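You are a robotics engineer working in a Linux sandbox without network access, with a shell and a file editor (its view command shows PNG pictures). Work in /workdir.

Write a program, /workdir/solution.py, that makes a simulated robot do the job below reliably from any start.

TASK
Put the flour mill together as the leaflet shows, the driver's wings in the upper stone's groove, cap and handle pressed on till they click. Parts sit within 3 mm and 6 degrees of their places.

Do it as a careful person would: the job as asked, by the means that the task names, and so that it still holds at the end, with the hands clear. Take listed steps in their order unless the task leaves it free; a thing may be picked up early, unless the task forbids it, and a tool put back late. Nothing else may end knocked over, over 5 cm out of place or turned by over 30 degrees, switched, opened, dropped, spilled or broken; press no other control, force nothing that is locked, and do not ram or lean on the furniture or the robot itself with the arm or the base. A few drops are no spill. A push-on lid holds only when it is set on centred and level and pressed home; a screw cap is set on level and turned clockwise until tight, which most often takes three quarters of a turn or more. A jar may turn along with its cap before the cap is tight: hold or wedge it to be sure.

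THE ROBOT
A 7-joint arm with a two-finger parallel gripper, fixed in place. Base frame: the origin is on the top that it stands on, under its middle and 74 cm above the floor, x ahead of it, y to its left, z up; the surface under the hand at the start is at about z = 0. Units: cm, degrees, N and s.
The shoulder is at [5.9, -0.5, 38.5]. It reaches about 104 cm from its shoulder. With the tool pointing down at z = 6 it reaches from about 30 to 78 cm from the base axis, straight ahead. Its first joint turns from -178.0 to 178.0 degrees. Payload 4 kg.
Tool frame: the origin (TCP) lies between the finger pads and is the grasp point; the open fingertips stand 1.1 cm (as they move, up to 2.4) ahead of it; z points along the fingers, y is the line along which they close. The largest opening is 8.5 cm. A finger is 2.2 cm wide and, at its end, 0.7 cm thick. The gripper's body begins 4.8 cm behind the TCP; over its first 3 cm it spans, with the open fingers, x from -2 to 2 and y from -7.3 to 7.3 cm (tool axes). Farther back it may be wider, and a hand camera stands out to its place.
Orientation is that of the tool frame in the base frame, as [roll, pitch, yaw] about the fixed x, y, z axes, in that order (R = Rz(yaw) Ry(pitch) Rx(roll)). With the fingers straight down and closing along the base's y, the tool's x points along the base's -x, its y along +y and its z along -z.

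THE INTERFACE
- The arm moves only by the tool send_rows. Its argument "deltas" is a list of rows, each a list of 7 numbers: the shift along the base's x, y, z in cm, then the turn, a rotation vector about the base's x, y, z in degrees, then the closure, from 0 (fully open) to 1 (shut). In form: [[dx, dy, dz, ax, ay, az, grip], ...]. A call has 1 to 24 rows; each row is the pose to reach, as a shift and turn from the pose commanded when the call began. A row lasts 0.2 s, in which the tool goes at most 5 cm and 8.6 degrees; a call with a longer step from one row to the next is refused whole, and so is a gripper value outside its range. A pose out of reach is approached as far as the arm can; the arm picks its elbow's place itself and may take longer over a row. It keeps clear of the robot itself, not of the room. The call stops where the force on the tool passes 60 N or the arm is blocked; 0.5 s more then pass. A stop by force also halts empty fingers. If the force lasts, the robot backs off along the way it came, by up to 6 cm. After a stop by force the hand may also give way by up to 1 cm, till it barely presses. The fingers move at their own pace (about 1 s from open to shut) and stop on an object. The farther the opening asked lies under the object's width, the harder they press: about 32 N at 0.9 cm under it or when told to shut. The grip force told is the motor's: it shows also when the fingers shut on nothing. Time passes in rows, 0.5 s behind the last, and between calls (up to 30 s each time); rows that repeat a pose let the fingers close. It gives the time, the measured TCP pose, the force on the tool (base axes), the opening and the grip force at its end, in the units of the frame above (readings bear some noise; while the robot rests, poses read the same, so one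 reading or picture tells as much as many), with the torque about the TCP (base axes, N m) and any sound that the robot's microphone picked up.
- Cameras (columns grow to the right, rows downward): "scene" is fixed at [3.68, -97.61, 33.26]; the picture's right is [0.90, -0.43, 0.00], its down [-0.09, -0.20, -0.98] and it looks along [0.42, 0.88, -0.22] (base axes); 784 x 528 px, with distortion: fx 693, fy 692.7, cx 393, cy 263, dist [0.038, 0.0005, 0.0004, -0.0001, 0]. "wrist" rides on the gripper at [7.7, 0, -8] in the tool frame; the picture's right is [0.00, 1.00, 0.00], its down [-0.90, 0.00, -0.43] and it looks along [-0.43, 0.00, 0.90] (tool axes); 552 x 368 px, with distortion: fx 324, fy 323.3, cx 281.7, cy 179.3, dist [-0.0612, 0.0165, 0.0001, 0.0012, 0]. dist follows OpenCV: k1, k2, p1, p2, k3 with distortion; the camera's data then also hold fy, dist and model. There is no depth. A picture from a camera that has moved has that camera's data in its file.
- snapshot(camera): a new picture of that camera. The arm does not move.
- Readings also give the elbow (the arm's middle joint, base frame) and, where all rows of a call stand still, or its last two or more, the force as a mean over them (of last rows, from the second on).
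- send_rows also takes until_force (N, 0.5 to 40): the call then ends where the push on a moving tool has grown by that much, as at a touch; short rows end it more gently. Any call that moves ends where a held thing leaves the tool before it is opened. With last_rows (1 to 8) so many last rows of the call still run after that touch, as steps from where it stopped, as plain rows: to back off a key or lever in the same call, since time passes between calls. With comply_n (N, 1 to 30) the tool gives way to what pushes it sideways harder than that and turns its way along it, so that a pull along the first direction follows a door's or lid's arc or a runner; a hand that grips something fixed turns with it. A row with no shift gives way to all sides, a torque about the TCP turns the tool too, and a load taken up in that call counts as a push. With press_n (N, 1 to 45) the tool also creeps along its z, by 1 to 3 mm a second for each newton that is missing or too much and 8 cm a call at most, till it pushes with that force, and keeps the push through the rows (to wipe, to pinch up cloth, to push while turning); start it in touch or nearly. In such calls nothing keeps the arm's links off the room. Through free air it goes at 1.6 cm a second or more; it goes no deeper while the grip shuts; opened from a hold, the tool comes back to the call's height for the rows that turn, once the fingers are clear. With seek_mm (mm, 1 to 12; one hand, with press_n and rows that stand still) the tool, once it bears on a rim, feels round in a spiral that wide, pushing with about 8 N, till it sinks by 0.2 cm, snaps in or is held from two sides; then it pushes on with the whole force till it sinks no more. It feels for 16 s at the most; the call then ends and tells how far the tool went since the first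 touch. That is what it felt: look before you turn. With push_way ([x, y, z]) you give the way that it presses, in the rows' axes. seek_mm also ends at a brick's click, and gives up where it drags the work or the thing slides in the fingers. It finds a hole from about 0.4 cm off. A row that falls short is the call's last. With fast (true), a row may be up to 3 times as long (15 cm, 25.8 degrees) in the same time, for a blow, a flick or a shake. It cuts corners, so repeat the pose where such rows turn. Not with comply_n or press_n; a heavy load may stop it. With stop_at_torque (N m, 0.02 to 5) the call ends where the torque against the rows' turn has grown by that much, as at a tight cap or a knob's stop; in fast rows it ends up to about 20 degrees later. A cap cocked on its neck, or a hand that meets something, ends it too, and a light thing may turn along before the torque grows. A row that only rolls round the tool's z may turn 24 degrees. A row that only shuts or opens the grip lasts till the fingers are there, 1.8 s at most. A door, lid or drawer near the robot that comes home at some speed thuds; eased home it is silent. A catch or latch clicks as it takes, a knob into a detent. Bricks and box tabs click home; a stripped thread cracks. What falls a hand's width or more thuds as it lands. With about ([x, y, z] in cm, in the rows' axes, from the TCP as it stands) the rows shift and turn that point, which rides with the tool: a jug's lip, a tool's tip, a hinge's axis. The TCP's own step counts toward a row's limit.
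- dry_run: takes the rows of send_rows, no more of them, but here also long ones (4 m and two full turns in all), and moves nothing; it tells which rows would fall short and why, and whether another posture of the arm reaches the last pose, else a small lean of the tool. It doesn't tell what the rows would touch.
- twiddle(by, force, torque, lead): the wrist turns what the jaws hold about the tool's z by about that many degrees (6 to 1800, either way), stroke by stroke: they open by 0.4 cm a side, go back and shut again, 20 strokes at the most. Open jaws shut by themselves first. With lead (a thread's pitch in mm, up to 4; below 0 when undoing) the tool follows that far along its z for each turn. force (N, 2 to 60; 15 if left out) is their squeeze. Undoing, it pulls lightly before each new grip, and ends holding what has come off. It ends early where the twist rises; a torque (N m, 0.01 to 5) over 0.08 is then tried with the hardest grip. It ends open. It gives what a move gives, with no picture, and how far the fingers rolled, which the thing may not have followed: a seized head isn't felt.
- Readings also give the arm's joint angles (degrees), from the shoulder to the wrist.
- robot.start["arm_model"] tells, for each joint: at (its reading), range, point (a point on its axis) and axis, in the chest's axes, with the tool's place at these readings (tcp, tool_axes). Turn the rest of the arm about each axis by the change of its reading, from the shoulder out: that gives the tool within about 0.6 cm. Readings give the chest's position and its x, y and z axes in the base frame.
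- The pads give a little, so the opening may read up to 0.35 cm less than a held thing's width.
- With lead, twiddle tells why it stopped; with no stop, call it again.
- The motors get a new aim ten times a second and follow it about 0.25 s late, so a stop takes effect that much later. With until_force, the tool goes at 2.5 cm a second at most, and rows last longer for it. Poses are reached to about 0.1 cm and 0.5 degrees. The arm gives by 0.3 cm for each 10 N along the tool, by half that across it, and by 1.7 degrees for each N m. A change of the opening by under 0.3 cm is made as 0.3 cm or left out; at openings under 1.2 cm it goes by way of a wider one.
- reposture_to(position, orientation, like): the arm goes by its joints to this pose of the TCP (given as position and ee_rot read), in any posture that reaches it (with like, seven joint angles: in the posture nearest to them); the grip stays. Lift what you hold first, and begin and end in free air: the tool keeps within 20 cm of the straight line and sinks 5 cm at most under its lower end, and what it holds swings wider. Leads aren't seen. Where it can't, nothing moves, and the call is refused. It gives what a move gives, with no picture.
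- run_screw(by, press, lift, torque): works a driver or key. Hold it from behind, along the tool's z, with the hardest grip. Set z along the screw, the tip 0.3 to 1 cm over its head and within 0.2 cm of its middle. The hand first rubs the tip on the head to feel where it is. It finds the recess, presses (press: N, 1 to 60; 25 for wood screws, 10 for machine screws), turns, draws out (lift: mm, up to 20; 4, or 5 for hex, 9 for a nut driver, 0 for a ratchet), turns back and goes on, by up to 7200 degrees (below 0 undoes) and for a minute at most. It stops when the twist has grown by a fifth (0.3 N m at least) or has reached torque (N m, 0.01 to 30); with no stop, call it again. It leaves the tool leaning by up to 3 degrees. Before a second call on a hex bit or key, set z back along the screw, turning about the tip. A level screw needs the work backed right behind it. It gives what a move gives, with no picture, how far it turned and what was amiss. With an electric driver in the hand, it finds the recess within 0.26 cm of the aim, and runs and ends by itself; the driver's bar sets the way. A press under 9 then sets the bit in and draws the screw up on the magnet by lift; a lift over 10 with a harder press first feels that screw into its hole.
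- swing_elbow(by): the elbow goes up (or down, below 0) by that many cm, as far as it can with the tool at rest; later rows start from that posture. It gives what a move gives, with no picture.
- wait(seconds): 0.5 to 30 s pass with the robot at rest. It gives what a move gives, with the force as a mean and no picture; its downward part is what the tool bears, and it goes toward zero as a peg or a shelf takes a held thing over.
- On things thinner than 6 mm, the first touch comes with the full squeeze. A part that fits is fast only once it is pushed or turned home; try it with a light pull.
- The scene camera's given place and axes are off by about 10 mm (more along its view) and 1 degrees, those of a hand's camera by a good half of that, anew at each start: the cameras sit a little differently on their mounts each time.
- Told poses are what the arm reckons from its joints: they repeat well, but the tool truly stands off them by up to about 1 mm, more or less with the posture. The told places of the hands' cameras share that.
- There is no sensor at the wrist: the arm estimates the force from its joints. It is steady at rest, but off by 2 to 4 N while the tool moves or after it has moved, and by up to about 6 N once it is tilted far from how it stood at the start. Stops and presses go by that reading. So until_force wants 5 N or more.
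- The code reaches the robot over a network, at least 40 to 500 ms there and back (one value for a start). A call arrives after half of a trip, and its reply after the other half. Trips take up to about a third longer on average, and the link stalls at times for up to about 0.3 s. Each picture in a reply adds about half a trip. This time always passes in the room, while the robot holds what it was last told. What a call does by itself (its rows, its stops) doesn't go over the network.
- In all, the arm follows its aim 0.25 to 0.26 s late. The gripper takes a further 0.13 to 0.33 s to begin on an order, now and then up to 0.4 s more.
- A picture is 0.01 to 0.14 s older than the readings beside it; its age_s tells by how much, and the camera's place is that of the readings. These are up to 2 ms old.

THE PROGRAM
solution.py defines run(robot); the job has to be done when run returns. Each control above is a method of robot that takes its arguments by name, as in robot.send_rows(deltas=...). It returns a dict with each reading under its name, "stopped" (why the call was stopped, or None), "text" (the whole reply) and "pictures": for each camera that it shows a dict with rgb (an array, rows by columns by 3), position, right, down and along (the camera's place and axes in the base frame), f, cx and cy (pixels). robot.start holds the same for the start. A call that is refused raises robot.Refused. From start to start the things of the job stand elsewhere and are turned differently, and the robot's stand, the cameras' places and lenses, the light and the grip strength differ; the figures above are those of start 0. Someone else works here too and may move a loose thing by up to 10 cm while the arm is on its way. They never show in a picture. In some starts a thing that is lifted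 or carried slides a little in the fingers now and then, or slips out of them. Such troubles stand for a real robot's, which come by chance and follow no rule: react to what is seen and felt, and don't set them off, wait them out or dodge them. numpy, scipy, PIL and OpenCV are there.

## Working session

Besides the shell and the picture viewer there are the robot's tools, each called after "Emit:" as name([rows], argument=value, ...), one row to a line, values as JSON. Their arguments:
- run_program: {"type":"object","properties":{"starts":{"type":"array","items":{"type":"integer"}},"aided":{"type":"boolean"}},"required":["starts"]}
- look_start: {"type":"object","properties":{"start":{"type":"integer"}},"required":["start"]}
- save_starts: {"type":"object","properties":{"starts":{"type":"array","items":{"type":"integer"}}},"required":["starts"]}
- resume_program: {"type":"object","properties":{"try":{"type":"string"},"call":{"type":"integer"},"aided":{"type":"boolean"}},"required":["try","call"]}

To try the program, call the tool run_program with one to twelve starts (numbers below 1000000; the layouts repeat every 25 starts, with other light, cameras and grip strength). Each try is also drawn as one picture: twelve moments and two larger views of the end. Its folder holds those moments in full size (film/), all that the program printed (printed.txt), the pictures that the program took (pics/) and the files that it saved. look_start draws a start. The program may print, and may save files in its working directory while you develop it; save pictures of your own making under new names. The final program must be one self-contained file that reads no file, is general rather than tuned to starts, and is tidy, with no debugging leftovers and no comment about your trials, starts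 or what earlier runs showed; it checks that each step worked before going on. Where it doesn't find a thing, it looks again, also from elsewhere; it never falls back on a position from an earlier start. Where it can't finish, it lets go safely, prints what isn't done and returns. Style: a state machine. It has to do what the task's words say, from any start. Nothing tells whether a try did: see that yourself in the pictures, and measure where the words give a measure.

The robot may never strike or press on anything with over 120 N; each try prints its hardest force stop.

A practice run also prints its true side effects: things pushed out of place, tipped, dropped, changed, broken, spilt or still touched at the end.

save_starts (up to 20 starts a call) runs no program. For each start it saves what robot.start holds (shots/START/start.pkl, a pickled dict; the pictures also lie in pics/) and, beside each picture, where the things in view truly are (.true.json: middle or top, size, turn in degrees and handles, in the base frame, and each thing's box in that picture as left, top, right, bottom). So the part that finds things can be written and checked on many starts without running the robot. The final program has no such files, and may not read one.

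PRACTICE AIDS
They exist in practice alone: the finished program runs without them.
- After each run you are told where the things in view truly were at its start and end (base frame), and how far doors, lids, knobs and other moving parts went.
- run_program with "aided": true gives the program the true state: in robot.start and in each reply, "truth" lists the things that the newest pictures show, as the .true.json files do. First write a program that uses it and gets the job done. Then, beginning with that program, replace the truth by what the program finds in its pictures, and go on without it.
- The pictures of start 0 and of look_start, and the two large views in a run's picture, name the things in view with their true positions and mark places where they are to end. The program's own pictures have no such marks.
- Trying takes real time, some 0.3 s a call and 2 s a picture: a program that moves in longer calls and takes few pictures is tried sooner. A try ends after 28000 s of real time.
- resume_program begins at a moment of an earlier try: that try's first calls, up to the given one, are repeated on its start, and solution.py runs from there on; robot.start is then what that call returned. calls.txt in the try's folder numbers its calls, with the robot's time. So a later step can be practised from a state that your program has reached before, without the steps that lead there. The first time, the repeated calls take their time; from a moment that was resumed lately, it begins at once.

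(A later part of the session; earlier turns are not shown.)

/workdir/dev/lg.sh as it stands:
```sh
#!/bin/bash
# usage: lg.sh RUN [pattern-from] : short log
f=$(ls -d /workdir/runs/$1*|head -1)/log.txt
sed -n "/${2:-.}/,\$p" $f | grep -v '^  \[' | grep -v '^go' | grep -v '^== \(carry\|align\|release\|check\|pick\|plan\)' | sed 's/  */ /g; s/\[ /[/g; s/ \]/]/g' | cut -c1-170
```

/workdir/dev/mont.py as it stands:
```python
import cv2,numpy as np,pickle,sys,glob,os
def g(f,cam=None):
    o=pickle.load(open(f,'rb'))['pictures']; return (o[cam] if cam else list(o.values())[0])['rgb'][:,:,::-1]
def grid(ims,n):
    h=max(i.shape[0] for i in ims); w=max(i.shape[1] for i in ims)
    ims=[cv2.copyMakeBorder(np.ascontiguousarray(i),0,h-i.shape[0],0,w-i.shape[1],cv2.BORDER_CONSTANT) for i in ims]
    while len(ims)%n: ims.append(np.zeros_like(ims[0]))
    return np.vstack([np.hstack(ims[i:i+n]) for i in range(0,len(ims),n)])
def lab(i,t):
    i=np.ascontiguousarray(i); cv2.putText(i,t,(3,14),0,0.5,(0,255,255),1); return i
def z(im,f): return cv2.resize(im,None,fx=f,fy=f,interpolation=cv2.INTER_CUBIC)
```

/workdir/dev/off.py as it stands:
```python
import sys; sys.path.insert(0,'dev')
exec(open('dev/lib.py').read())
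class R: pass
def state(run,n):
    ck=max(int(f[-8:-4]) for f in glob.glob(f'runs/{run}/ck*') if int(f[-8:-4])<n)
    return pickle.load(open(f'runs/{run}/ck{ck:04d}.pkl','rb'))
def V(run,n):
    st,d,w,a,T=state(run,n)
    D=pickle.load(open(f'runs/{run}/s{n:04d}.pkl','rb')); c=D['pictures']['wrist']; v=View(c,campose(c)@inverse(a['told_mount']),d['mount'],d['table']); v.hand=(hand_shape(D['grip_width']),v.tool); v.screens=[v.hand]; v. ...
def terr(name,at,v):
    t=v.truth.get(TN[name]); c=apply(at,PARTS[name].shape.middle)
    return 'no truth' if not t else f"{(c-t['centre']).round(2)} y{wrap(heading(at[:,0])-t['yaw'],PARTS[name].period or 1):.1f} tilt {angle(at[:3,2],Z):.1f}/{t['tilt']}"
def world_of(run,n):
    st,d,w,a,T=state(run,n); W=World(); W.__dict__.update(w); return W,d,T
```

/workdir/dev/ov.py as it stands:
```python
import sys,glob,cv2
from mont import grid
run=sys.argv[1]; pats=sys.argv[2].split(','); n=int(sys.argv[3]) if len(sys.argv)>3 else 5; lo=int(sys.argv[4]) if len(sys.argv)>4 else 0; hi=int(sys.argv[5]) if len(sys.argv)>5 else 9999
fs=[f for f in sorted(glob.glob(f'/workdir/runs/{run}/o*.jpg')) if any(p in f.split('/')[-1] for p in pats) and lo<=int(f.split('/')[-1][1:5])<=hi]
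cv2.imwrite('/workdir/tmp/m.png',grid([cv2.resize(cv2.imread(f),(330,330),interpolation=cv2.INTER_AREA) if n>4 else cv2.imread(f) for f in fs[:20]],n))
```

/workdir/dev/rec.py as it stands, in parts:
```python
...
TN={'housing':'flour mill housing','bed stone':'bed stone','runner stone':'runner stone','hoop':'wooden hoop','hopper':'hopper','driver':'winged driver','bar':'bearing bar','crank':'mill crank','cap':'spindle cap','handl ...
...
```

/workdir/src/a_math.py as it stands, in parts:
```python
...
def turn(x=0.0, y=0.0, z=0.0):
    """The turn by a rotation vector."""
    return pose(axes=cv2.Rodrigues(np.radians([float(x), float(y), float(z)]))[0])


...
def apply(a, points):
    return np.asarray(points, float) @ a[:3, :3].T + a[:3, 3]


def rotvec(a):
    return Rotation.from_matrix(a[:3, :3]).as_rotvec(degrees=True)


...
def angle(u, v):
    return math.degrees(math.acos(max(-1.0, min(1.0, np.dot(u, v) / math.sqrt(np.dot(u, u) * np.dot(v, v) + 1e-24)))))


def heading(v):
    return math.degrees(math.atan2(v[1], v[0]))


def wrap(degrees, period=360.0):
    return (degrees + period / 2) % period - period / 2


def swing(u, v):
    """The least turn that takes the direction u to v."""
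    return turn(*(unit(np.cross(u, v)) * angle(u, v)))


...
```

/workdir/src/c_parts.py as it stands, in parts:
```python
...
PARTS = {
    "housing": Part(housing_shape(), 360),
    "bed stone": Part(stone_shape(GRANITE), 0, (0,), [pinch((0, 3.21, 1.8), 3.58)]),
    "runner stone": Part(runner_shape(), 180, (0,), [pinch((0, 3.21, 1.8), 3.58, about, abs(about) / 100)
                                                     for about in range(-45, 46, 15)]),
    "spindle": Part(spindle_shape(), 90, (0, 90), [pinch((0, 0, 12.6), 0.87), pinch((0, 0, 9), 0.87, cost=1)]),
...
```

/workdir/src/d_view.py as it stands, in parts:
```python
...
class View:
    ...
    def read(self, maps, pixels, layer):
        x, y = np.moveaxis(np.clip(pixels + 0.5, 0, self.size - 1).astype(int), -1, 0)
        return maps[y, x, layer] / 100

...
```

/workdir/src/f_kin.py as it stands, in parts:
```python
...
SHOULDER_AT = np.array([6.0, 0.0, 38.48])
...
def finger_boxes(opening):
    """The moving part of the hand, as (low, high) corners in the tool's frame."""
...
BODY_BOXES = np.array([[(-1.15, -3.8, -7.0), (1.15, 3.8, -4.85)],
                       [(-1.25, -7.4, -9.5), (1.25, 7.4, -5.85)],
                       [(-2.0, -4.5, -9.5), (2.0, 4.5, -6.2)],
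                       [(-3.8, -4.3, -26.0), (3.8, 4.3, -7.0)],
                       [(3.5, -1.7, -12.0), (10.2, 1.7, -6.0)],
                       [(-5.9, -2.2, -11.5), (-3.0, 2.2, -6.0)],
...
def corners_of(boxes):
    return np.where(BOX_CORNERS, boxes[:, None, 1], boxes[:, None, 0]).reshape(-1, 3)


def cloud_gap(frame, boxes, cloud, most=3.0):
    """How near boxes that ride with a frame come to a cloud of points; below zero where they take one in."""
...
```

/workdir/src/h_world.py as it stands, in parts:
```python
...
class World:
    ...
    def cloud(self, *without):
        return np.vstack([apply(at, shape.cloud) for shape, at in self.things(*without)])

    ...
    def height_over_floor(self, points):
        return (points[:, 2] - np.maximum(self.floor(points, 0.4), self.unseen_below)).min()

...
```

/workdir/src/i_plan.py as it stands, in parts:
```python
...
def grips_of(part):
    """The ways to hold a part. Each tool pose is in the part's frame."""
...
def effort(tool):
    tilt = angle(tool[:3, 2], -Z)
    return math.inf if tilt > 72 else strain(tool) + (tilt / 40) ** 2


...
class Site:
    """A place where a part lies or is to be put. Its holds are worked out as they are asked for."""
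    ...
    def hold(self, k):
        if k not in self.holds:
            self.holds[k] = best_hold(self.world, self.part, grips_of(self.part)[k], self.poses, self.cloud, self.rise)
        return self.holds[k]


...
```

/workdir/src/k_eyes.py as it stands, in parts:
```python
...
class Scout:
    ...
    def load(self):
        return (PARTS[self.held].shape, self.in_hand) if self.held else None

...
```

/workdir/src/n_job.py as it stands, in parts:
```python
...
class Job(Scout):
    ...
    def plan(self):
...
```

Emit:
run_program(starts=[0,1,2,3,4,5,6,8,9,10,11,12], aided=true)

```text
start 0: the program ran to its end; ended at 1807 s after 746 calls; force stops 0; side effects: none; picture: runs/028_start0/film.png
truly, at the start (base frame, cm): flour mill housing middle [51.8, -12.3, 3.5], turned 39.0 degrees; bed stone middle [39.0, -34.7, 2.1], turned 135.0 degrees; runner stone middle [29.1, -43.5, 2.1], turned 49.0 degrees; wooden hoop middle [15.0, -24.5, 3.4], turned -156.0 degrees; flour drawer middle [31.4, -20.1, 2.9], turned 120.0 degrees; spindle middle [67.5, 19.4, 8.8], turned 45.0 degrees; winged driver middle [70.4, -5.1, 2.2], turned -32.0 degrees; short spring middle [83.7, 9.4, 2.6], turned 114.0 degrees; hopper middle [60.8, 7.8, 3.3], turned 45.0 degrees; bearing bar middle [77.5, -1.9, 1.5], turned -76.0 degrees; mill crank middle [77.8, 9.9, 2.5], turned 45.0 degrees; crank handle middle [87.8, 3.3, 2.1], turned -103.0 degrees; spindle cap middle [74.8, 14.7, 2.0], turned 37.0 degrees; flour mill leaflet middle [34.4, 11.0, 13.3], turned 45.0 degrees; hopper board middle [71.1, 7.4, 1.9], turned 45.0 degrees
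truly, at the end (base frame, cm): flour mill housing middle [51.8, -12.3, 3.5], turned 39.0 degrees; wooden hoop middle [51.0, -11.4, 8.9], turned 104.0 degrees; flour drawer middle [55.4, -16.5, 2.7], turned 39.0 degrees; hopper middle [51.1, -11.4, 13.3], turned -79.0 degrees; bearing bar middle [51.2, -11.4, 15.8], turned 39.0 degrees; mill crank middle [54.1, -8.8, 18.1], turned 38.0 degrees; crank handle middle [57.3, -6.2, 19.8], turned 111.0 degrees; spindle cap middle [50.9, -11.3, 19.3], turned -64.0 degrees; millstone board middle [31.3, -33.0, 0.5], turned 43.0 degrees; flour mill leaflet middle [34.4, 11.0, 13.3], turned 45.0 degrees; hopper board middle [71.1, 7.4, 1.9], turned 45.0 degrees
The mill is put together.

start 1: the program ran to its end; ended at 1537 s after 602 calls; force stops 0; side effects: none; picture: runs/028_start1/film.png
truly, at the start (base frame, cm): flour mill housing middle [50.2, -11.1, 3.5], turned 40.0 degrees; bed stone middle [44.4, -33.4, 2.1], turned 41.0 degrees; runner stone middle [35.0, -48.3, 2.1], turned -171.0 degrees; wooden hoop middle [16.4, -26.4, 3.5], turned 159.0 degrees; flour drawer middle [33.2, -20.6, 2.9], turned -39.0 degrees; spindle middle [67.5, 19.4, 8.8], turned 45.0 degrees; winged driver middle [77.4, -2.4, 2.2], turned 153.0 degrees; short spring middle [76.0, 14.1, 2.6], turned -51.0 degrees; hopper middle [60.8, 7.8, 3.3], turned 45.0 degrees; bearing bar middle [71.5, -8.1, 1.5], turned 164.0 degrees; mill crank middle [89.9, 1.2, 1.0], turned 45.0 degrees; crank handle middle [81.0, 3.2, 3.3], turned 45.0 degrees; spindle cap middle [73.2, 9.8, 2.0], turned -178.0 degrees; millstone board middle [33.6, -31.6, 0.5], turned 41.0 degrees
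truly, at the end (base frame, cm): flour mill housing middle [50.2, -11.1, 3.5], turned 40.0 degrees; wooden hoop middle [49.5, -9.9, 8.9], turned 64.0 degrees; flour drawer middle [33.2, -20.6, 2.9], turned -39.0 degrees; spindle middle [49.3, -10.0, 11.8], turned 39.0 degrees; short spring middle [49.4, -9.9, 13.8], turned 63.0 degrees; hopper middle [49.5, -10.0, 13.3], turned -96.0 degrees; bearing bar middle [49.6, -9.9, 15.8], turned -140.0 degrees; mill crank middle [89.9, 1.2, 1.0], turned 45.0 degrees; crank handle middle [81.0, 3.2, 3.3], turned 45.0 degrees; spindle cap middle [73.2, 9.8, 2.0], turned -178.0 degrees; hopper board middle [71.1, 7.4, 1.9], turned 45.0 degrees
Not done: crank, cap, handle, drawer

start 2: the program ran to its end; ended at 1900 s after 826 calls; force stops 0; side effects: none; picture: runs/028_start2/film.png
truly, at the start (base frame, cm): flour mill housing middle [53.6, -11.7, 3.5], turned 49.0 degrees; bed stone middle [48.0, -32.6, 2.1], turned -168.0 degrees; runner stone middle [29.7, -42.8, 2.1], turned -53.0 degrees; wooden hoop middle [16.5, -22.4, 3.4], turned -32.0 degrees; flour drawer middle [36.0, -20.3, 2.9], turned 37.0 degrees; spindle middle [67.5, 19.4, 8.8], turned 45.0 degrees; winged driver middle [67.5, -0.4, 2.2], turned 45.0 degrees; short spring middle [78.1, 6.0, 2.6], turned 117.0 degrees; hopper middle [60.8, 7.8, 3.3], turned 45.0 degrees; bearing bar middle [73.8, -4.0, 1.9], turned 45.0 degrees; mill crank middle [81.1, 11.6, 2.5], turned 147.0 degrees; crank handle middle [71.2, 10.2, 2.2], turned 46.0 degrees; spindle cap middle [87.5, 4.8, 2.0], turned 24.0 degrees; millstone board middle [33.9, -29.9, 0.5], turned 37.0 degrees; flour mill leaflet middle [34.0, 11.5, 13.3], turned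 43.0 degrees; hopper board middle [71.1, 7.4, 1.9], turned 45.0 degrees
truly, at the end (base frame, cm): flour mill housing middle [53.6, -11.8, 3.5], turned 49.0 degrees; runner stone middle [52.9, -10.9, 9.5], turned 48.0 degrees; wooden hoop middle [52.8, -10.9, 8.9], turned -84.0 degrees; flour drawer middle [57.8, -15.3, 2.7], turned 49.0 degrees; spindle middle [52.7, -11.0, 11.8], turned -42.0 degrees; winged driver middle [52.8, -11.0, 11.0], turned -132.0 degrees; short spring middle [52.8, -10.9, 13.8], turned 131.0 degrees; hopper middle [52.8, -11.0, 13.3], turned -114.0 degrees; bearing bar middle [52.7, -11.0, 15.8], turned 50.0 degrees; mill crank middle [55.4, -8.0, 18.1], turned 49.0 degrees; crank handle middle [58.1, -4.8, 19.8], turned -70.0 degrees; spindle cap middle [52.8, -11.0, 19.3], turned -180.0 degrees; hopper board middle [71.1, 7.4, 1.9], turned 45.0 degrees; flour mill leaflet middle [34.0, 11.5, 13.3], turned 43.0 degrees; millstone board middle [33.9, -29.9, 0.5], turned 37.0 degrees
The mill is put together.

start 3: the program ran to its end; ended at 513 s after 190 calls; force stops 0; side effects: none; picture: runs/028_start3/film.png
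truly, at the start (base frame, cm): flour mill housing middle [55.7, 6.2, 3.5], turned 135.0 degrees; bed stone middle [76.5, -4.1, 2.1], turned 145.0 degrees; runner stone middle [87.5, -21.1, 2.1], turned -93.0 degrees; wooden hoop middle [67.3, -29.5, 3.7], turned -44.0 degrees; flour drawer middle [61.9, -10.7, 2.9], turned -55.0 degrees; spindle middle [23.4, 17.4, 8.8], turned 138.0 degrees; winged driver middle [46.2, 17.1, 2.2], turned 162.0 degrees; short spring middle [38.1, 29.2, 2.6], turned -97.0 degrees; hopper middle [35.4, 11.3, 3.3], turned 138.0 degrees; bearing bar middle [42.5, 25.1, 1.9], turned 50.0 degrees; mill crank middle [32.3, 28.1, 2.5], turned 138.0 degrees; crank handle middle [26.0, 26.6, 2.2], turned -160.0 degrees; spindle cap middle [43.0, 36.5, 1.4], turned 73.0 degrees; flour mill leaflet middle [33.1, -17.4, 13.3], turned 136.0 degrees; hopper board middle [35.2, 21.6, 1.9], turned 138.0 degrees; millstone board middle [72.5, -15.9, 0.5], turned 135.0 degrees
truly, at the end (base frame, cm): flour mill housing middle [55.7, 6.2, 3.5], turned 135.0 degrees; bed stone middle [54.9, 5.3, 7.3], turned 95.0 degrees; runner stone middle [87.5, -21.1, 2.1], turned -93.0 degrees; wooden hoop middle [67.3, -29.5, 3.7], turned -44.0 degrees; flour drawer middle [61.9, -10.7, 2.9], turned -55.0 degrees; spindle middle [23.4, 17.4, 8.8], turned 138.0 degrees; winged driver middle [46.2, 17.1, 2.2], turned 162.0 degrees; short spring middle [38.1, 29.2, 2.6], turned -97.0 degrees; hopper middle [35.4, 11.3, 3.3], turned 138.0 degrees; bearing bar middle [42.5, 25.1, 1.9], turned 50.0 degrees; mill crank middle [32.3, 28.1, 2.5], turned 138.0 degrees; crank handle middle [26.0, 26.6, 2.2], turned -160.0 degrees; spindle cap middle [43.0, 36.5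, 1.4], turned 73.0 degrees; millstone board middle [72.5, -15.9, 0.5], turned 135.0 degrees
Not done: runner stone, spindle, driver, spring, hoop, hopper, bar, crank, cap, handle, drawer

start 4: the program ran to its end; ended at 461 s after 183 calls; force stops 0; side effects: none; picture: runs/028_start4/film.png
truly, at the start (base frame, cm): flour mill housing middle [57.0, 8.3, 3.5], turned 132.0 degrees; bed stone middle [77.2, 3.6, 2.1], turned -85.0 degrees; runner stone middle [95.3, -12.1, 1.9], turned 129.0 degrees; wooden hoop middle [76.2, -24.2, 3.7], turned 54.0 degrees; flour drawer middle [66.4, -9.2, 2.9], turned -54.0 degrees; spindle middle [26.5, 21.6, 8.8], turned 135.0 degrees; winged driver middle [45.7, 23.1, 2.2], turned 68.0 degrees; short spring middle [35.4, 26.3, 2.6], turned -6.0 degrees; hopper middle [38.2, 14.8, 3.3], turned 135.0 degrees; bearing bar middle [50.0, 27.8, 1.9], turned 135.0 degrees; mill crank middle [36.0, 31.8, 2.5], turned 135.0 degrees; crank handle middle [41.6, 49.4, 1.2], turned -83.0 degrees; spindle cap middle [30.2, 28.2, 2.0], turned 122.0 degrees; hopper board middle [38.5, 25.1, 1.9], turned 135.0 degrees
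truly, at the end (base frame, cm): flour mill housing middle [57.0, 8.3, 3.5], turned 132.0 degrees; bed stone middle [56.1, 7.4, 7.3], turned 93.0 degrees; runner stone middle [95.3, -12.1, 1.9], turned 129.0 degrees; wooden hoop middle [76.2, -24.2, 3.7], turned 54.0 degrees; flour drawer middle [66.4, -9.2, 2.9], turned -54.0 degrees; spindle middle [26.5, 21.6, 8.8], turned 135.0 degrees; winged driver middle [45.7, 23.1, 2.2], turned 68.0 degrees; short spring middle [35.4, 26.3, 2.6], turned -6.0 degrees; hopper middle [38.2, 14.8, 3.3], turned 135.0 degrees; bearing bar middle [50.0, 27.8, 1.9], turned 135.0 degrees; mill crank middle [36.0, 31.8, 2.5], turned 135.0 degrees; crank handle middle [41.6, 49.4, 1.2], turned -83.0 degrees; spindle cap middle [30.2, 28.2, 2.0], turned 122.0 degrees; millstone board middle [74.6, -12.0, 0.5], turned 133.0 degrees; plunger board middle [61.2, -9.5, -20.3], turned 135.0 degrees
truly, parts that move: bakery box left inner wall turns from 90 (shut) to 0 (open) degrees: -0 at the start, -0 to -0 on the way, -0 at the end
Not done: runner stone, spindle, driver, spring, hoop, hopper, bar, crank, cap, handle, drawer

start 5: the program ran to its end; ended at 1744 s after 724 calls; force stops 0; side effects: none; picture: runs/028_start5/film.png
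truly, at the start (base frame, cm): flour mill housing middle [53.0, 10.9, 3.5], turned 137.0 degrees; bed stone middle [76.9, 6.9, 2.1], turned -51.0 degrees; runner stone middle [90.3, -4.1, 2.1], turned 45.0 degrees; wooden hoop middle [72.1, -19.6, 3.7], turned -131.0 degrees; flour drawer middle [63.7, -7.5, 2.9], turned -51.0 degrees; spindle middle [23.0, 25.1, 8.8], turned 135.0 degrees; winged driver middle [42.8, 25.1, 2.2], turned 135.0 degrees; short spring middle [25.6, 34.5, 2.6], turned -125.0 degrees; hopper middle [34.6, 18.4, 3.3], turned 135.0 degrees; bearing bar middle [46.5, 31.3, 1.9], turned 135.0 degrees; mill crank middle [32.5, 35.4, 2.5], turned 135.0 degrees; crank handle middle [43.7, 40.4, 2.2], turned -178.0 degrees; spindle cap middle [34.4, 41.6, 2.0], turned -129.0 degrees; flour mill leaflet middle [36.4, -11.3, 13.3], turned 137.0 degrees; hopper board middle [35.0, 28.6, 1.9], turned 135.0 degrees
truly, at the end (base frame, cm): flour mill housing middle [53.0, 10.9, 3.5], turned 137.0 degrees; wooden hoop middle [52.2, 10.0, 8.9], turned 174.0 degrees; flour drawer middle [56.7, 14.9, 2.7], turned 137.0 degrees; spindle middle [52.2, 9.9, 11.8], turned 135.0 degrees; short spring middle [52.2, 9.9, 13.8], turned -126.0 degrees; hopper middle [52.2, 10.0, 13.3], turned -162.0 degrees; bearing bar middle [52.2, 10.0, 15.8], turned -44.0 degrees; mill crank middle [49.3, 12.7, 18.1], turned 135.0 degrees; crank handle middle [46.3, 15.7, 19.8], turned 159.0 degrees; spindle cap middle [52.2, 9.9, 19.3], turned 163.0 degrees; hopper board middle [35.0, 28.6, 1.9], turned 135.0 degrees; millstone board middle [72.9, -6.7, 0.5], turned 135.0 degrees; flour mill leaflet middle [36.4, -11.3, 13.3], turned 137.0 degrees; bakery box left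 front ear middle [50.7, 18.1, -21.9], turned to -0.0 degrees (shut 90.0, open 0.0); bakery box front wall middle [43.7, 25.3, -21.9], turned to 0.0 degrees (shut 90.0, open 0.0)
truly, parts that move: bakery box left front ear turns from 90 (shut) to 0 (open) degrees: -0 at the start, -0 to -0 on the way, -0 at the end; bakery box right front ear turns from 90 (shut) to 0 (open) degrees: -0 at the start, -0 to -0 on the way, -0 at the end; bakery box front wall turns from 90 (shut) to 0 (open) degrees: 0 at the start, 0 to 0 on the way, 0 at the end
The mill is put together.

start 6: the program ran to its end; ended at 1114 s after 515 calls; force stops 0; side effects: none; picture: runs/028_start6/film.png
truly, at the start (base frame, cm): flour mill housing middle [53.8, 2.9, 3.5], turned 135.0 degrees; bed stone middle [72.4, -3.0, 2.1], turned -56.0 degrees; runner stone middle [90.4, -16.0, 2.1], turned 7.0 degrees; wooden hoop middle [76.8, -25.2, 3.7], turned 157.0 degrees; flour drawer middle [60.9, -12.6, 2.9], turned 89.0 degrees; spindle middle [23.0, 18.0, 8.8], turned 135.0 degrees; winged driver middle [42.8, 18.0, 2.2], turned 135.0 degrees; short spring middle [28.2, 27.7, 2.6], turned -75.0 degrees; hopper middle [34.6, 11.3, 3.3], turned 135.0 degrees; bearing bar middle [49.5, 21.0, 1.4], turned 141.0 degrees; mill crank middle [40.9, 39.3, 2.1], turned 164.0 degrees; crank handle middle [45.6, 34.7, 1.6], turned 102.0 degrees; spindle cap middle [33.9, 32.4, 2.0], turned 89.0 degrees; flour mill leaflet middle [38.7, -22.6, 13.3], turned 134.0 degrees; millstone board middle [73.6, -14.6, 0.5], turned 129.0 degrees
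truly, at the end (base frame, cm): flour mill housing middle [53.8, 2.9, 3.5], turned 135.0 degrees; bed stone middle [52.9, 2.0, 7.3], turned -129.0 degrees; runner stone middle [52.9, 1.9, 9.5], turned -45.0 degrees; wooden hoop middle [76.8, -25.2, 3.7], turned 157.0 degrees; flour drawer middle [60.9, -12.6, 2.9], turned 89.0 degrees; spindle middle [52.9, 2.0, 11.8], turned 135.0 degrees; winged driver middle [52.9, 2.0, 11.0], turned 135.0 degrees; short spring middle [52.9, 2.0, 13.8], turned -40.0 degrees; hopper middle [34.6, 11.3, 3.3], turned 135.0 degrees; bearing bar middle [49.5, 21.0, 1.4], turned 141.0 degrees; mill crank middle [40.9, 39.3, 2.1], turned 164.0 degrees; crank handle middle [45.7, 34.6, 1.6], turned 101.0 degrees; spindle cap middle [33.9, 32.4, 2.0], turned 89.0 degrees; hopper board middle [35.0, 21.6, 1.9], turned 135.0 degrees
Not done: hoop, hopper, bar, crank, cap, handle, drawer

start 8: the program crashed; ended at 346 s after 115 calls; force stops 0; side effects: none; picture: runs/028_start8/film.png
truly, at the start (base frame, cm): flour mill housing middle [58.1, 7.8, 3.5], turned 137.0 degrees; bed stone middle [74.3, 0.2, 2.1], turned 135.0 degrees; runner stone middle [90.4, -9.7, 2.1], turned 136.0 degrees; wooden hoop middle [81.2, -26.9, 3.7], turned -124.0 degrees; flour drawer middle [63.1, -12.9, 2.9], turned -117.0 degrees; spindle middle [26.5, 21.6, 8.8], turned 135.0 degrees; winged driver middle [48.4, 19.5, 2.2], turned 105.0 degrees; short spring middle [40.2, 25.1, 2.6], turned 32.0 degrees; hopper middle [38.2, 14.9, 3.3], turned 135.0 degrees; bearing bar middle [53.9, 30.3, 1.9], turned -51.0 degrees; mill crank middle [36.0, 31.8, 2.5], turned 135.0 degrees; crank handle middle [43.2, 43.2, 1.7],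 turned 93.0 degrees; spindle cap middle [45.7, 38.6, 2.0], turned -116.0 degrees; flour mill leaflet middle [36.1, -12.6, 13.3], turned 133.0 degrees; millstone board middle [76.5, -14.0, 0.5], turned 136.0 degrees
truly, at the end (base frame, cm): flour mill housing middle [58.1, 7.8, 3.5], turned 137.0 degrees; bed stone middle [57.4, 6.9, 7.3], turned 33.0 degrees; runner stone middle [90.4, -9.7, 2.1], turned 136.0 degrees; wooden hoop middle [81.2, -26.9, 3.7], turned -124.0 degrees; flour drawer middle [63.1, -12.9, 2.9], turned -117.0 degrees; spindle middle [26.5, 21.6, 8.8], turned 135.0 degrees; winged driver middle [48.4, 19.5, 2.2], turned 105.0 degrees; short spring middle [40.2, 25.1, 2.6], turned 32.0 degrees; hopper middle [38.2, 14.9, 3.3], turned 135.0 degrees; bearing bar middle [53.9, 30.3, 1.9], turned -51.0 degrees; mill crank middle [36.0, 31.8, 2.5], turned 135.0 degrees; crank handle middle [43.2, 43.2, 1.7], turned 93.0 degrees; spindle cap middle [45.7, 38.6, 2.0], turned -116.0 degrees; hopper board middle [38.5, 25.1, 1.9], turned 135.0 degrees; flour mill leaflet middle [36.1, -12.6, 13.3], turned 133.0 degrees; millstone board middle [76.5, -14.0, 0.5], turned 136.0 degrees
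Traceback (most recent call last):
  File "solution.py", line 1970, in run
    Job(robot).run()
    ~~~~~~~~~~~~~~^^
  File "solution.py", line 1522, in run
    state = getattr(self, state)()
  File "solution.py", line 1838, in check
    dbg("check", score, self.misfit(self.step), err(name, at)); show("check", views, shape, at, [(PARTS["spindle"].shape, world.at["spindle"])])  #dbg
                                                                                                                          ~~~~~~~~^^^^^^^^^^^
KeyError: 'spindle'

start 9: the program ran to its end; ended at 495 s after 180 calls; force stops 0; side effects: none; picture: runs/028_start9/film.png
truly, at the start (base frame, cm): flour mill housing middle [51.2, 10.3, 3.5], turned 138.0 degrees; bed stone middle [76.0, 4.4, 2.1], turned 31.0 degrees; runner stone middle [92.4, -8.9, 1.9], turned 29.0 degrees; wooden hoop middle [74.9, -17.5, 3.7], turned -137.0 degrees; flour drawer middle [62.2, -7.3, 2.9], turned 134.0 degrees; spindle middle [23.0, 25.1, 8.8], turned 135.0 degrees; winged driver middle [42.9, 30.3, 2.2], turned 151.0 degrees; short spring middle [33.1, 29.0, 2.6], turned -17.0 degrees; hopper middle [34.6, 18.4, 3.3], turned 135.0 degrees; bearing bar middle [53.7, 28.0, 1.4], turned -30.0 degrees; mill crank middle [27.5, 34.6, 2.5], turned 73.0 degrees; crank handle middle [39.6, 41.1, 2.2], turned -40.0 degrees; spindle cap middle [40.4, 47.0, 1.0], turned 97.0 degrees; hopper board middle [35.0, 28.6, 1.9], turned 135.0 degrees
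truly, at the end (base frame, cm): flour mill housing middle [51.2, 10.3, 3.5], turned 138.0 degrees; bed stone middle [50.5, 9.3, 7.3], turned -25.0 degrees; runner stone middle [92.4, -8.9, 1.9], turned 29.0 degrees; wooden hoop middle [74.9, -17.5, 3.7], turned -137.0 degrees; flour drawer middle [62.2, -7.3, 2.9], turned 134.0 degrees; spindle middle [23.0, 25.1, 8.8], turned 135.0 degrees; winged driver middle [42.9, 30.3, 2.2], turned 151.0 degrees; hopper middle [34.6, 18.4, 3.3], turned 135.0 degrees; bearing bar middle [53.7, 28.0, 1.4], turned -30.0 degrees; mill crank middle [27.5, 34.6, 2.5], turned 73.0 degrees; crank handle middle [39.6, 41.1, 2.2], turned -40.0 degrees; spindle cap middle [40.4, 47.0, 1.0], turned 97.0 degrees; millstone board middle [71.8, -8.4, 0.5], turned 134.0 degrees
Not done: runner stone, spindle, driver, spring, hoop, hopper, bar, crank, cap, handle, drawer

start 10: the program ran to its end; ended at 2009 s after 890 calls; force stops 0; side effects: none; picture: runs/028_start10/film.png
truly, at the start (base frame, cm): flour mill housing middle [52.0, -9.3, 3.5], turned 44.0 degrees; bed stone middle [46.3, -30.9, 2.1], turned -158.0 degrees; runner stone middle [35.1, -49.0, 2.0], turned 76.0 degrees; wooden hoop middle [21.2, -28.0, 3.7], turned 22.0 degrees; flour drawer middle [37.1, -22.0, 2.9], turned 106.0 degrees; spindle middle [67.5, 19.4, 8.8], turned 45.0 degrees; winged driver middle [66.3, -3.0, 2.2], turned -129.0 degrees; short spring middle [85.6, 4.7, 2.6], turned -161.0 degrees; hopper middle [60.8, 7.8, 3.3], turned 45.0 degrees; bearing bar middle [73.8, -4.0, 1.9], turned 45.0 degrees; mill crank middle [77.8, 9.9, 2.5], turned 45.0 degrees; crank handle middle [82.2, 8.0, 2.2], turned -65.0 degrees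; spindle cap middle [77.8, 15.4, 2.0], turned 30.0 degrees; flour mill leaflet middle [34.9, 11.2, 13.3], turned 47.0 degrees; hopper board middle [71.1, 7.4, 1.9], turned 45.0 degrees
truly, at the end (base frame, cm): flour mill housing middle [52.0, -9.3, 3.5], turned 44.0 degrees; wooden hoop middle [51.2, -8.3, 8.9], turned 67.0 degrees; flour drawer middle [55.7, -13.3, 2.7], turned 44.0 degrees; spindle middle [51.1, -8.4, 11.8], turned -49.0 degrees; short spring middle [51.1, -8.3, 13.8], turned 71.0 degrees; hopper middle [51.2, -8.4, 13.3], turned -33.0 degrees; bearing bar middle [51.0, -8.3, 15.8], turned 44.0 degrees; mill crank middle [53.9, -5.6, 18.1], turned 43.0 degrees; crank handle middle [57.0, -2.8, 19.8], turned -91.0 degrees; spindle cap middle [51.0, -8.4, 19.3], turned 80.0 degrees; millstone board middle [34.2, -29.9, 0.5], turned 39.0 degrees; hopper board middle [71.1, 7.4, 1.9], turned 45.0 degrees; flour mill leaflet middle [34.9, 11.2, 13.3], turned 47.0 degrees
The mill is put together.

start 11: the program ran to its end; ended at 1671 s after 732 calls; force stops 0; side effects: none; picture: runs/028_start11/film.png
truly, at the start (base frame, cm): flour mill housing middle [52.4, -11.3, 3.5], turned 45.0 degrees; bed stone middle [44.5, -33.7, 2.1], turned -116.0 degrees; runner stone middle [25.6, -42.5, 2.1], turned -170.0 degrees; wooden hoop middle [17.9, -25.0, 3.6], turned 133.0 degrees; flour drawer middle [32.2, -16.5, 2.9], turned 112.0 degrees; spindle middle [67.5, 19.4, 8.8], turned 45.0 degrees; winged driver middle [67.7, 14.6, 2.2], turned -136.0 degrees; short spring middle [71.1, 13.1, 2.6], turned 45.0 degrees; hopper middle [59.3, 5.4, 3.3], turned -36.0 degrees; bearing bar middle [71.2, -6.4, 1.9],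 turned -15.0 degrees; mill crank middle [77.8, 9.9, 2.5], turned 45.0 degrees; crank handle middle [74.9, 17.3, 2.2], turned -178.0 degrees; spindle cap middle [85.7, -1.7, 1.0], turned -168.0 degrees; millstone board middle [33.2, -31.2, 0.5], turned 48.0 degrees
truly, at the end (base frame, cm): flour mill housing middle [52.4, -11.3, 3.5], turned 45.0 degrees; bed stone middle [51.4, -10.4, 7.3], turned -25.0 degrees; runner stone middle [51.4, -10.4, 9.5], turned 45.0 degrees; wooden hoop middle [17.9, -25.0, 3.6], turned 133.0 degrees; flour drawer middle [32.2, -16.5, 2.9], turned 112.0 degrees; spindle middle [51.5, -10.5, 11.8], turned -46.0 degrees; winged driver middle [51.5, -10.4, 11.0], turned -135.0 degrees; short spring middle [71.2, 13.0, 2.6], turned 45.0 degrees; hopper middle [59.3, 5.4, 3.3], turned -36.0 degrees; bearing bar middle [71.2, -6.4, 1.9], turned -15.0 degrees; mill crank middle [77.8, 9.9, 2.5], turned 45.0 degrees; crank handle middle [74.9, 17.0, 2.2], turned -112.0 degrees; spindle cap middle [85.7, -1.7, 1.0], turned -168.0 degrees; flour mill leaflet middle [36.2, 14.2, 13.3], turned 51.0 degrees; millstone board middle [33.2, -31.2, 0.5], turned 48.0 degrees; hopper board middle [71.1, 7.4, 1.9], turned 45.0 degrees
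Not done: spring, hoop, hopper, bar, crank, cap, handle, drawer

start 12: the program ran to its end; ended at 549 s after 214 calls; force stops 0; side effects: none; picture: runs/028_start12/film.png
truly, at the start (base frame, cm): flour mill housing middle [52.8, 7.0, 3.5], turned 133.0 degrees; bed stone middle [78.3, -3.4, 2.1], turned -91.0 degrees; runner stone middle [88.6, -14.1, 1.9], turned -65.0 degrees; wooden hoop middle [74.9, -26.4, 3.5], turned -32.0 degrees; flour drawer middle [61.4, -11.4, 2.9], turned 108.0 degrees; spindle middle [23.0, 25.1, 8.8], turned 135.0 degrees; winged driver middle [46.3, 22.4, 2.2], turned 29.0 degrees; short spring middle [29.3, 28.6, 2.6], turned 135.0 degrees; hopper middle [34.6, 18.4, 3.3], turned 135.0 degrees; bearing bar middle [48.4, 35.0, 1.9], turned -50.0 degrees; mill crank middle [30.1, 38.1, 2.5], turned 40.0 degrees; crank handle middle [38.7, 43.1, 2.2], turned -61.0 degrees; spindle cap middle [41.1, 32.7, 2.0], turned 109.0 degrees; flour mill leaflet middle [36.5, -12.2, 13.3], turned 137.0 degrees; millstone board middle [72.2, -9.1, 0.5], turned 134.0 degrees; hopper board middle [35.0, 28.6, 1.9], turned 135.0 degrees
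truly, at the end (base frame, cm): flour mill housing middle [52.8, 7.0, 3.5], turned 133.0 degrees; bed stone middle [51.9, 6.1, 7.3], turned 176.0 degrees; runner stone middle [95.3, -14.8, 1.1], turned -60.0 degrees; wooden hoop middle [74.9, -26.4, 3.5], turned -32.0 degrees; flour drawer middle [61.4, -11.4, 2.9], turned 108.0 degrees; spindle middle [23.0, 25.1, 8.8], turned 135.0 degrees; winged driver middle [46.3, 22.4, 2.2], turned 29.0 degrees; short spring middle [29.3, 28.6, 2.6], turned 135.0 degrees; hopper middle [34.6, 18.4, 3.3], turned 135.0 degrees; bearing bar middle [48.4, 35.0, 1.9], turned -50.0 degrees; mill crank middle [30.1, 38.1, 2.5], turned 40.0 degrees; crank handle middle [38.7, 43.1, 2.2], turned -61.0 degrees; spindle cap middle [41.1, 32.7, 2.0], turned 109.0 degrees; millstone board middle [72.2, -9.1, 0.5], turned 134.0 degrees
Not done: runner stone, spindle, driver, spring, hoop, hopper, bar, crank, cap, handle, drawer
```

```bash
cd /workdir
cat > dev/sm.sh <<'E'
#!/bin/bash
# usage: sm.sh RUN : setbacks and oddities per start
for d in $(ls -d /workdir/runs/$1* | sort -V); do
  f=$d/log.txt; echo "#### $(basename $d): $(tail -1 $d/printed.txt | cut -c1-50) | $(grep '\[time' $f | tail -1 | cut -c10-)"
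  awk '/^== /{st=$2; p=$0; sub(/^== [a-z_]* /,"",p)} /^!!/{sub(/!! setback /,""); print "  "p": "substr($0,1,70)} /\*\*\*/{print "  "substr($0,1,24)"... far from truth"} /^plan.*True$/{print "  "p": parks"} /descend/{n[p]++} /^== straighten/{print "  nudge "p} /^== put_back/{print "  put_back "p} END{s=""; for(k in n) if(n[k]>2) s=s" "k":"n[k]; if(s) print "  pecks"s}' $f | uniq -c | sed 's/^ *1 //; s/^ *\([0-9]*\) /  \1x/'
done
E
chmod +x dev/sm.sh; dev/sm.sh 028
```

```text
#### 028_start0: The mill is put together. | 19:53:58 cpu 300 sim 1787 send_rows 1207 wait 99 snapshot 76
  xseek leaflet 0.68 at [34... far from truth
  xseek housing 0.57 at [ 5... far from truth
  xspring: carry stopped on the way: stopped in row 12: the held thing left the t
  xhandle: carry stopped on the way: stopped in row 13: the held thing left the t
  xnudge handle
#### 028_start1: Not done: crank, cap, handle, drawer | 19:50:05 cpu 299 sim 1526 send_rows 955 wait 82 snapshot 69
  xseek leaflet 0.63 at [36... far from truth
  xseek housing 0.49 at [ 4... far from truth
  xseek crank 0.35 at [-15.... far from truth
  6x  crank: plan no grip will do
#### 028_start2: The mill is put together. | 19:57:28 cpu 319 sim 1882 send_rows 1324 wait 109 snapshot 83
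  xseek leaflet 0.58 at [34... far from truth
  xseek housing 0.51 at [ 5... far from truth
  xcrank: pick it has moved
  xmeasure crank 0.06 at [8... far from truth
  xheld 0.55 [-0.37 -0.11 -... far from truth
  xheld 0.58 [-0.   -0.   -... far from truth
  xcheck 0.22 [0.2  0.04] a... far from truth
  xcap: check it is not on the mill
  xmeasure cap 0.16 at [ 53... far from truth
  xnudge bar
#### 028_start3: Not done: runner stone, spindle, driver, spring, h | 19:34:12 cpu 176 sim 505 send_rows 232 wait 31 snapshot 25
  xseek leaflet 0.61 at [ 3... far from truth
  xseek housing 0.5 at [55.... far from truth
  6x  runner stone: plan no grip will do
#### 028_start4: Not done: runner stone, spindle, driver, spring, h | 19:34:01 cpu 168 sim 453 send_rows 206 wait 29 snapshot 25
  xseek hoop 0.19 at [ 77.9... far from truth
  6x  runner stone: plan no grip will do
#### 028_start5: The mill is put together. | 19:54:33 cpu 298 sim 1720 send_rows 1204 wait 94 snapshot 74
  xseek leaflet 0.68 at [ 3... far from truth
  xseek housing 0.59 at [53... far from truth
  xcap: pick it is not in the fingers
#### 028_start6: Not done: hoop, hopper, bar, crank, cap, handle, d | 19:42:10 cpu 213 sim 1113 send_rows 624 wait 85 snapshot 73
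  xseek housing 0.62 at [54... far from truth
  xseek hoop 0.21 at [ 59.6... far from truth
  xseek hoop 0.24 at [58.04... far from truth
  xspring: locate it is not to be seen
  xseek hoop 0.2 at [51.73 ... far from truth
  xhoop: locate it is not to be seen
  xseek hoop 0.18 at [ 73.3... far from truth
  xhoop: locate it is not to be seen
  xseek hoop 0.23 at [59.28... far from truth
  xhoop: locate it is not to be seen
  2x  hoop: locate stopped on the way: it fell short
#### 028_start8: KeyError: 'spindle' | 19:30:32 cpu 116 sim 326 send_rows 146 wait 25 snapshot 22
  xseek leaflet 0.69 at [ 3... far from truth
  xseek housing 0.56 at [58... far from truth
  xseek board 0.42 at [37.0... far from truth
  xsocket [0.23 0.14 0.08 0... far from truth
  xseek hoop 0.33 at [ 80.9... far from truth
  xseek handle 0.36 at [ 79... far from truth
#### 028_start9: Not done: runner stone, spindle, driver, spring, h | 19:33:04 cpu 171 sim 486 send_rows 211 wait 37 snapshot 33
  xseek leaflet 0.69 at [ 3... far from truth
  xseek housing 0.56 at [51... far from truth
  xseek hoop 0.22 at [62.85... far from truth
  xseek handle 0.32 at [ 72... far from truth
  6x  runner stone: plan no grip will do
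#### 028_start10: The mill is put together. | 20:00:45 cpu 338 sim 1986 send_rows 1519 wait 125 snapshot 90
  xseek leaflet 0.71 at [35... far from truth
  xseek crank 0.36 at [-13.... far from truth
  xdriver: insert it does not go in
  xmeasure crank 0.15 at [-... far from truth
  xseek crank 0.2 at [-12.0... far from truth
  xhandle: plan no grip will do
  xnudge cap
  xnudge bar
  xpecks driver:19 drawer:4
#### 028_start11: Not done: spring, hoop, hopper, bar, crank, cap, h | 19:49:19 cpu 315 sim 1666 send_rows 808 wait 117 snapshot 100
  xseek leaflet 0.69 at [36... far from truth
  xseek housing 0.54 at [ 5... far from truth
  xseek spring 0.22 at [ -8... far from truth
  2x  driver: pick the fingers met something
  xseek spring 0.33 at [49.... far from truth
  xmeasure spring 0.29 at [... far from truth
  xseek spring 0.31 at [51.... far from truth
  xmeasure spring 0.29 at [... far from truth
  xseek spring 0.31 at [ 54... far from truth
  xmeasure spring 0.27 at [... far from truth
  xdriver: locate it is not to be seen
  xseek spring 0.3 at [ 52.... far from truth
  xmeasure spring 0.31 at [... far from truth
  xseek spring 0.33 at [ 55... far from truth
  xmeasure spring 0.33 at [... far from truth
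  xseek spring 0.31 at [49.... far from truth
  xmeasure spring 0.31 at [... far from truth
  xspring: locate it is not to be seen
  xseek spring 0.4 at [ 54.... far from truth
  xmeasure spring 0.31 at [... far from truth
  xseek spring 0.29 at [51.... far from truth
  xmeasure spring 0.31 at [... far from truth
  xseek spring 0.31 at [ 49... far from truth
  xmeasure spring 0.31 at [... far from truth
  xspring: locate it is not to be seen
  xseek spring 0.41 at [ 54... far from truth
  xmeasure spring 0.32 at [... far from truth
  xseek spring 0.32 at [ 49... far from truth
  xmeasure spring 0.33 at [... far from truth
  xseek spring 0.35 at [48.... far from truth
  xmeasure spring 0.32 at [... far from truth
  xspring: locate it is not to be seen
  xseek spring 0.35 at [ 48... far from truth
  xmeasure spring 0.35 at [... far from truth
  xseek spring 0.36 at [ 54... far from truth
  xmeasure spring 0.3 at [ ... far from truth
  xseek spring 0.31 at [51.... far from truth
  xmeasure spring 0.31 at [... far from truth
  xspring: locate it is not to be seen
  xseek spring 0.41 at [ 54... far from truth
  xmeasure spring 0.3 at [ ... far from truth
  xseek spring 0.26 at [51.... far from truth
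  xmeasure spring 0.33 at [... far from truth
  xseek spring 0.27 at [ 48... far from truth
  xmeasure spring 0.31 at [... far from truth
  xspring: locate it is not to be seen
#### 028_start12: Not done: runner stone, spindle, driver, spring, h | 19:34:41 cpu 177 sim 541 send_rows 245 wait 34 snapshot 29
  xseek housing 0.6 at [52.... far from truth
  xseek spring 0.29 at [ 70... far from truth
  xrunner stone: pick it has moved
  xmeasure runner stone 0.0... far from truth
  5x  runner stone: plan no grip will do
```

```bash
cd /workdir && sed -i "s/| uniq -c | sed .*/| grep -v 'seek leaflet\\\\|seek housing' | uniq -c | sed 's,^ *1 ,,' | head -14/" dev/sm.sh && cat > dev/t17.py <<'E'
exec(open('/workdir/dev/off.py').read())
def last_state(run,want):
    for f in sorted(glob.glob(f'runs/{run}/ck*'))[::-1]:
        st,d,w,a,T=pickle.load(open(f,'rb'))
        if st in want: W=World(); W.__dict__.update(w); return W,d,T,f
if __name__=='__main__':
  for s,name in ((3,'runner stone'),(4,'runner stone'),(9,'runner stone'),(12,'runner stone'),(1,'crank')):
    W,d,T,f=last_state(f'028_start{s}',('give_up',)); part=PARTS[name]; at=W.at[name]; c=apply(at,part.shape.middle)
    print(s,'r',np.linalg.norm(c[:2]-SHOULDER_AT[:2]).round(1),'z',c[2].round(2),'yaw rel',round(wrap(heading(at[:3,0])-heading(c-SHOULDER_AT),180)),'tilt',round(angle(at[:3,2],Z),1),rotvec(turn(z=-heading(c-SHOULDER_AT))@swing(Z,at[:3,2])@turn(z=heading(c-SHOULDER_AT))).round(1),T[TN[name]]['tilt'])
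    site=Site(W,part,at,W.cloud(name)); G=grips_of(part); ok=np.flatnonzero(np.isfinite(site.least))
    print('  reachable',len(ok),'holds',[(round(G[k].cost,1),round(site.hold(k).cost,1),round(angle(site.hold(k).tool[:3,2],-Z))) for k in ok if site.hold(k).tool is not None][:12])
  G=grips_of(PARTS['bed stone']); print(sorted({(round(angle(g.tool[:3,2],-Z)),g.cost) for g in G}))
E
python dev/t17.py
```

```text
3 r 84.3 z 1.88 yaw rel -79 tilt 7.6 [4.5 6.1 0. ] 12
  reachable 0 holds []
4 r 90.3 z 1.8 yaw rel -43 tilt 8.8 [0.3 8.8 0. ] 9
  reachable 0 holds []
9 r 86.9 z 2.12 yaw rel 35 tilt 9.6 [ 1.3  9.5 -0. ] 9
  reachable 0 holds []
12 r 90.5 z 1.14 yaw rel -50 tilt 0.0 [-0. -0.  0.] 0
  reachable 0 holds []
1 r 83.8 z 1.27 yaw rel 44 tilt 92.9 [67.4 63.9  0. ] 90
  reachable 39 holds []
[(0, 0.0), (0, 0.2), (0, 0.6), (0, 1.2), (0, 2.0), (0, 3.2), (10, 0.0), (10, 0.2), (10, 0.6), (10, 1.2), (10, 2.0), (10, 3.2), (20, 0.2), (20, 0.6), (20, 1.2), (20, 2.0), (20, 3.2), (180, 0.0), (180, 0.2), (180, 0.6), (180, 1.2), (180, 2.0), (180, 3.2)]
```

```bash
cd /workdir && for s in 0 1 2 5 6 10 11; do echo "start $s"; dev/lg.sh 028_start$s/ | grep -A7 "^measure runner" | cut -c1-150| head -8 | grep -v "^==\|descend"; done
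```

```text
start 0
start 1
start 2
start 5
start 6
start 10
start 11sed: can't read /workdir/runs/028_start0/calls.txt/log.txt: Not a directory
sed: can't read /workdir/runs/028_start1/calls.txt/log.txt: Not a directory
sed: can't read /workdir/runs/028_start2/calls.txt/log.txt: Not a directory
sed: can't read /workdir/runs/028_start5/calls.txt/log.txt: Not a directory
sed: can't read /workdir/runs/028_start6/calls.txt/log.txt: Not a directory
sed: can't read /workdir/runs/028_start10/calls.txt/log.txt: Not a directory
sed: can't read /workdir/runs/028_start11/calls.txt/log.txt: Not a directory
```

```bash
cd /workdir && cat > dev/t18.py <<'E'
exec(open('/workdir/dev/t17.py').read().split("if __name__")[0])
def why(W,name):
    part=PARTS[name]; at=W.at[name]; site=Site(W,part,at,W.cloud(name)); G=grips_of(part); from collections import Counter; C=Counter()
    for k in np.flatnonzero(np.isfinite(site.least)):
        g=G[k]
        for p in site.poses:
            tool=p@g.tool
            if not np.isfinite(effort(tool)): continue
            hand=np.r_[finger_boxes(g.width+0.8),BODY_BOXES]
            r=[n for n in W.at if n!=name and cloud_gap(tool,hand,apply(W.at[n],W.shapes[n].cloud))<0.1]
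            fl=W.height_over_floor(apply(tool,corners_of(hand)))
            if fl<0.05: r.append('floor%.1f'%fl)
            if (apply(tool,corners_of(hand))@W.wall[0]).max()>W.wall[1]: r.append('wall')
            if abs(tool[2,1])>0.7: r.append('steep')
            C[(tuple(g.centre.round(1).tolist()),g.width,tuple(r))]+=1
    for k,v in C.items(): print(k,v)
W,d,T,f=last_state('028_start1',('give_up',)); why(W,'crank'); print(W.at['crank'].round(2)); print([ (b[:2,3].round(1),round(heading(b[:,0]))) for b in W.boards])
E
python dev/t18.py; python dev/ov.py 028_start1 measure_crank 3 0 560
```

```text
((0.0, 0.0, 1.2), 2.34, ('floor-0.3',)) 1
((0.0, 0.0, 1.2), 2.34, ('floor-1.9', 'steep')) 2
((0.0, 0.0, 1.2), 2.34, ('floor-1.8', 'steep')) 4
((0.0, 0.0, 1.2), 2.34, ('floor-1.6', 'steep')) 4
((0.0, 0.0, 1.2), 2.34, ('floor-1.4', 'steep')) 2
((0.0, 0.0, 1.2), 2.34, ('housing', 'floor-4.6', 'steep')) 2
((0.0, 0.0, 1.2), 2.34, ('housing', 'floor-4.4', 'steep')) 2
((0.0, 0.0, 1.2), 2.34, ('housing', 'floor-4.3', 'steep')) 2
((0.0, 0.0, 1.2), 2.34, ('housing', 'floor-4.2', 'steep')) 2
((0.0, 0.0, 1.2), 2.34, ('housing', 'floor-4.1', 'steep')) 2
((0.0, 0.0, 1.2), 2.34, ('housing', 'floor-4.0', 'steep')) 2
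((0.0, 0.0, 1.2), 2.34, ('floor-3.6', 'steep')) 2
((0.0, 0.0, 1.2), 2.34, ('floor-3.5', 'steep')) 2
((0.0, 0.0, 1.2), 2.34, ('floor-3.4', 'steep')) 2
((0.0, 0.0, 1.2), 2.34, ('floor-3.3', 'steep')) 2
((0.0, 0.0, 1.2), 2.34, ('floor-3.2', 'steep')) 2
((0.0, 0.0, 1.2), 2.34, ('floor-3.1', 'steep')) 2
((3.3, 0.0, 0.4), 0.8, ('floor-0.5',)) 2
[[ 0.71  0.07  0.7  85.94]
 [ 0.7   0.   -0.72 -0.66]
 [-0.05  1.   -0.05  1.56]
 [ 0.    0.    0.    1.  ]]
[(array([ 33.5, -31.7]), 41), (array([71.2,  7.4]), 45)]
```

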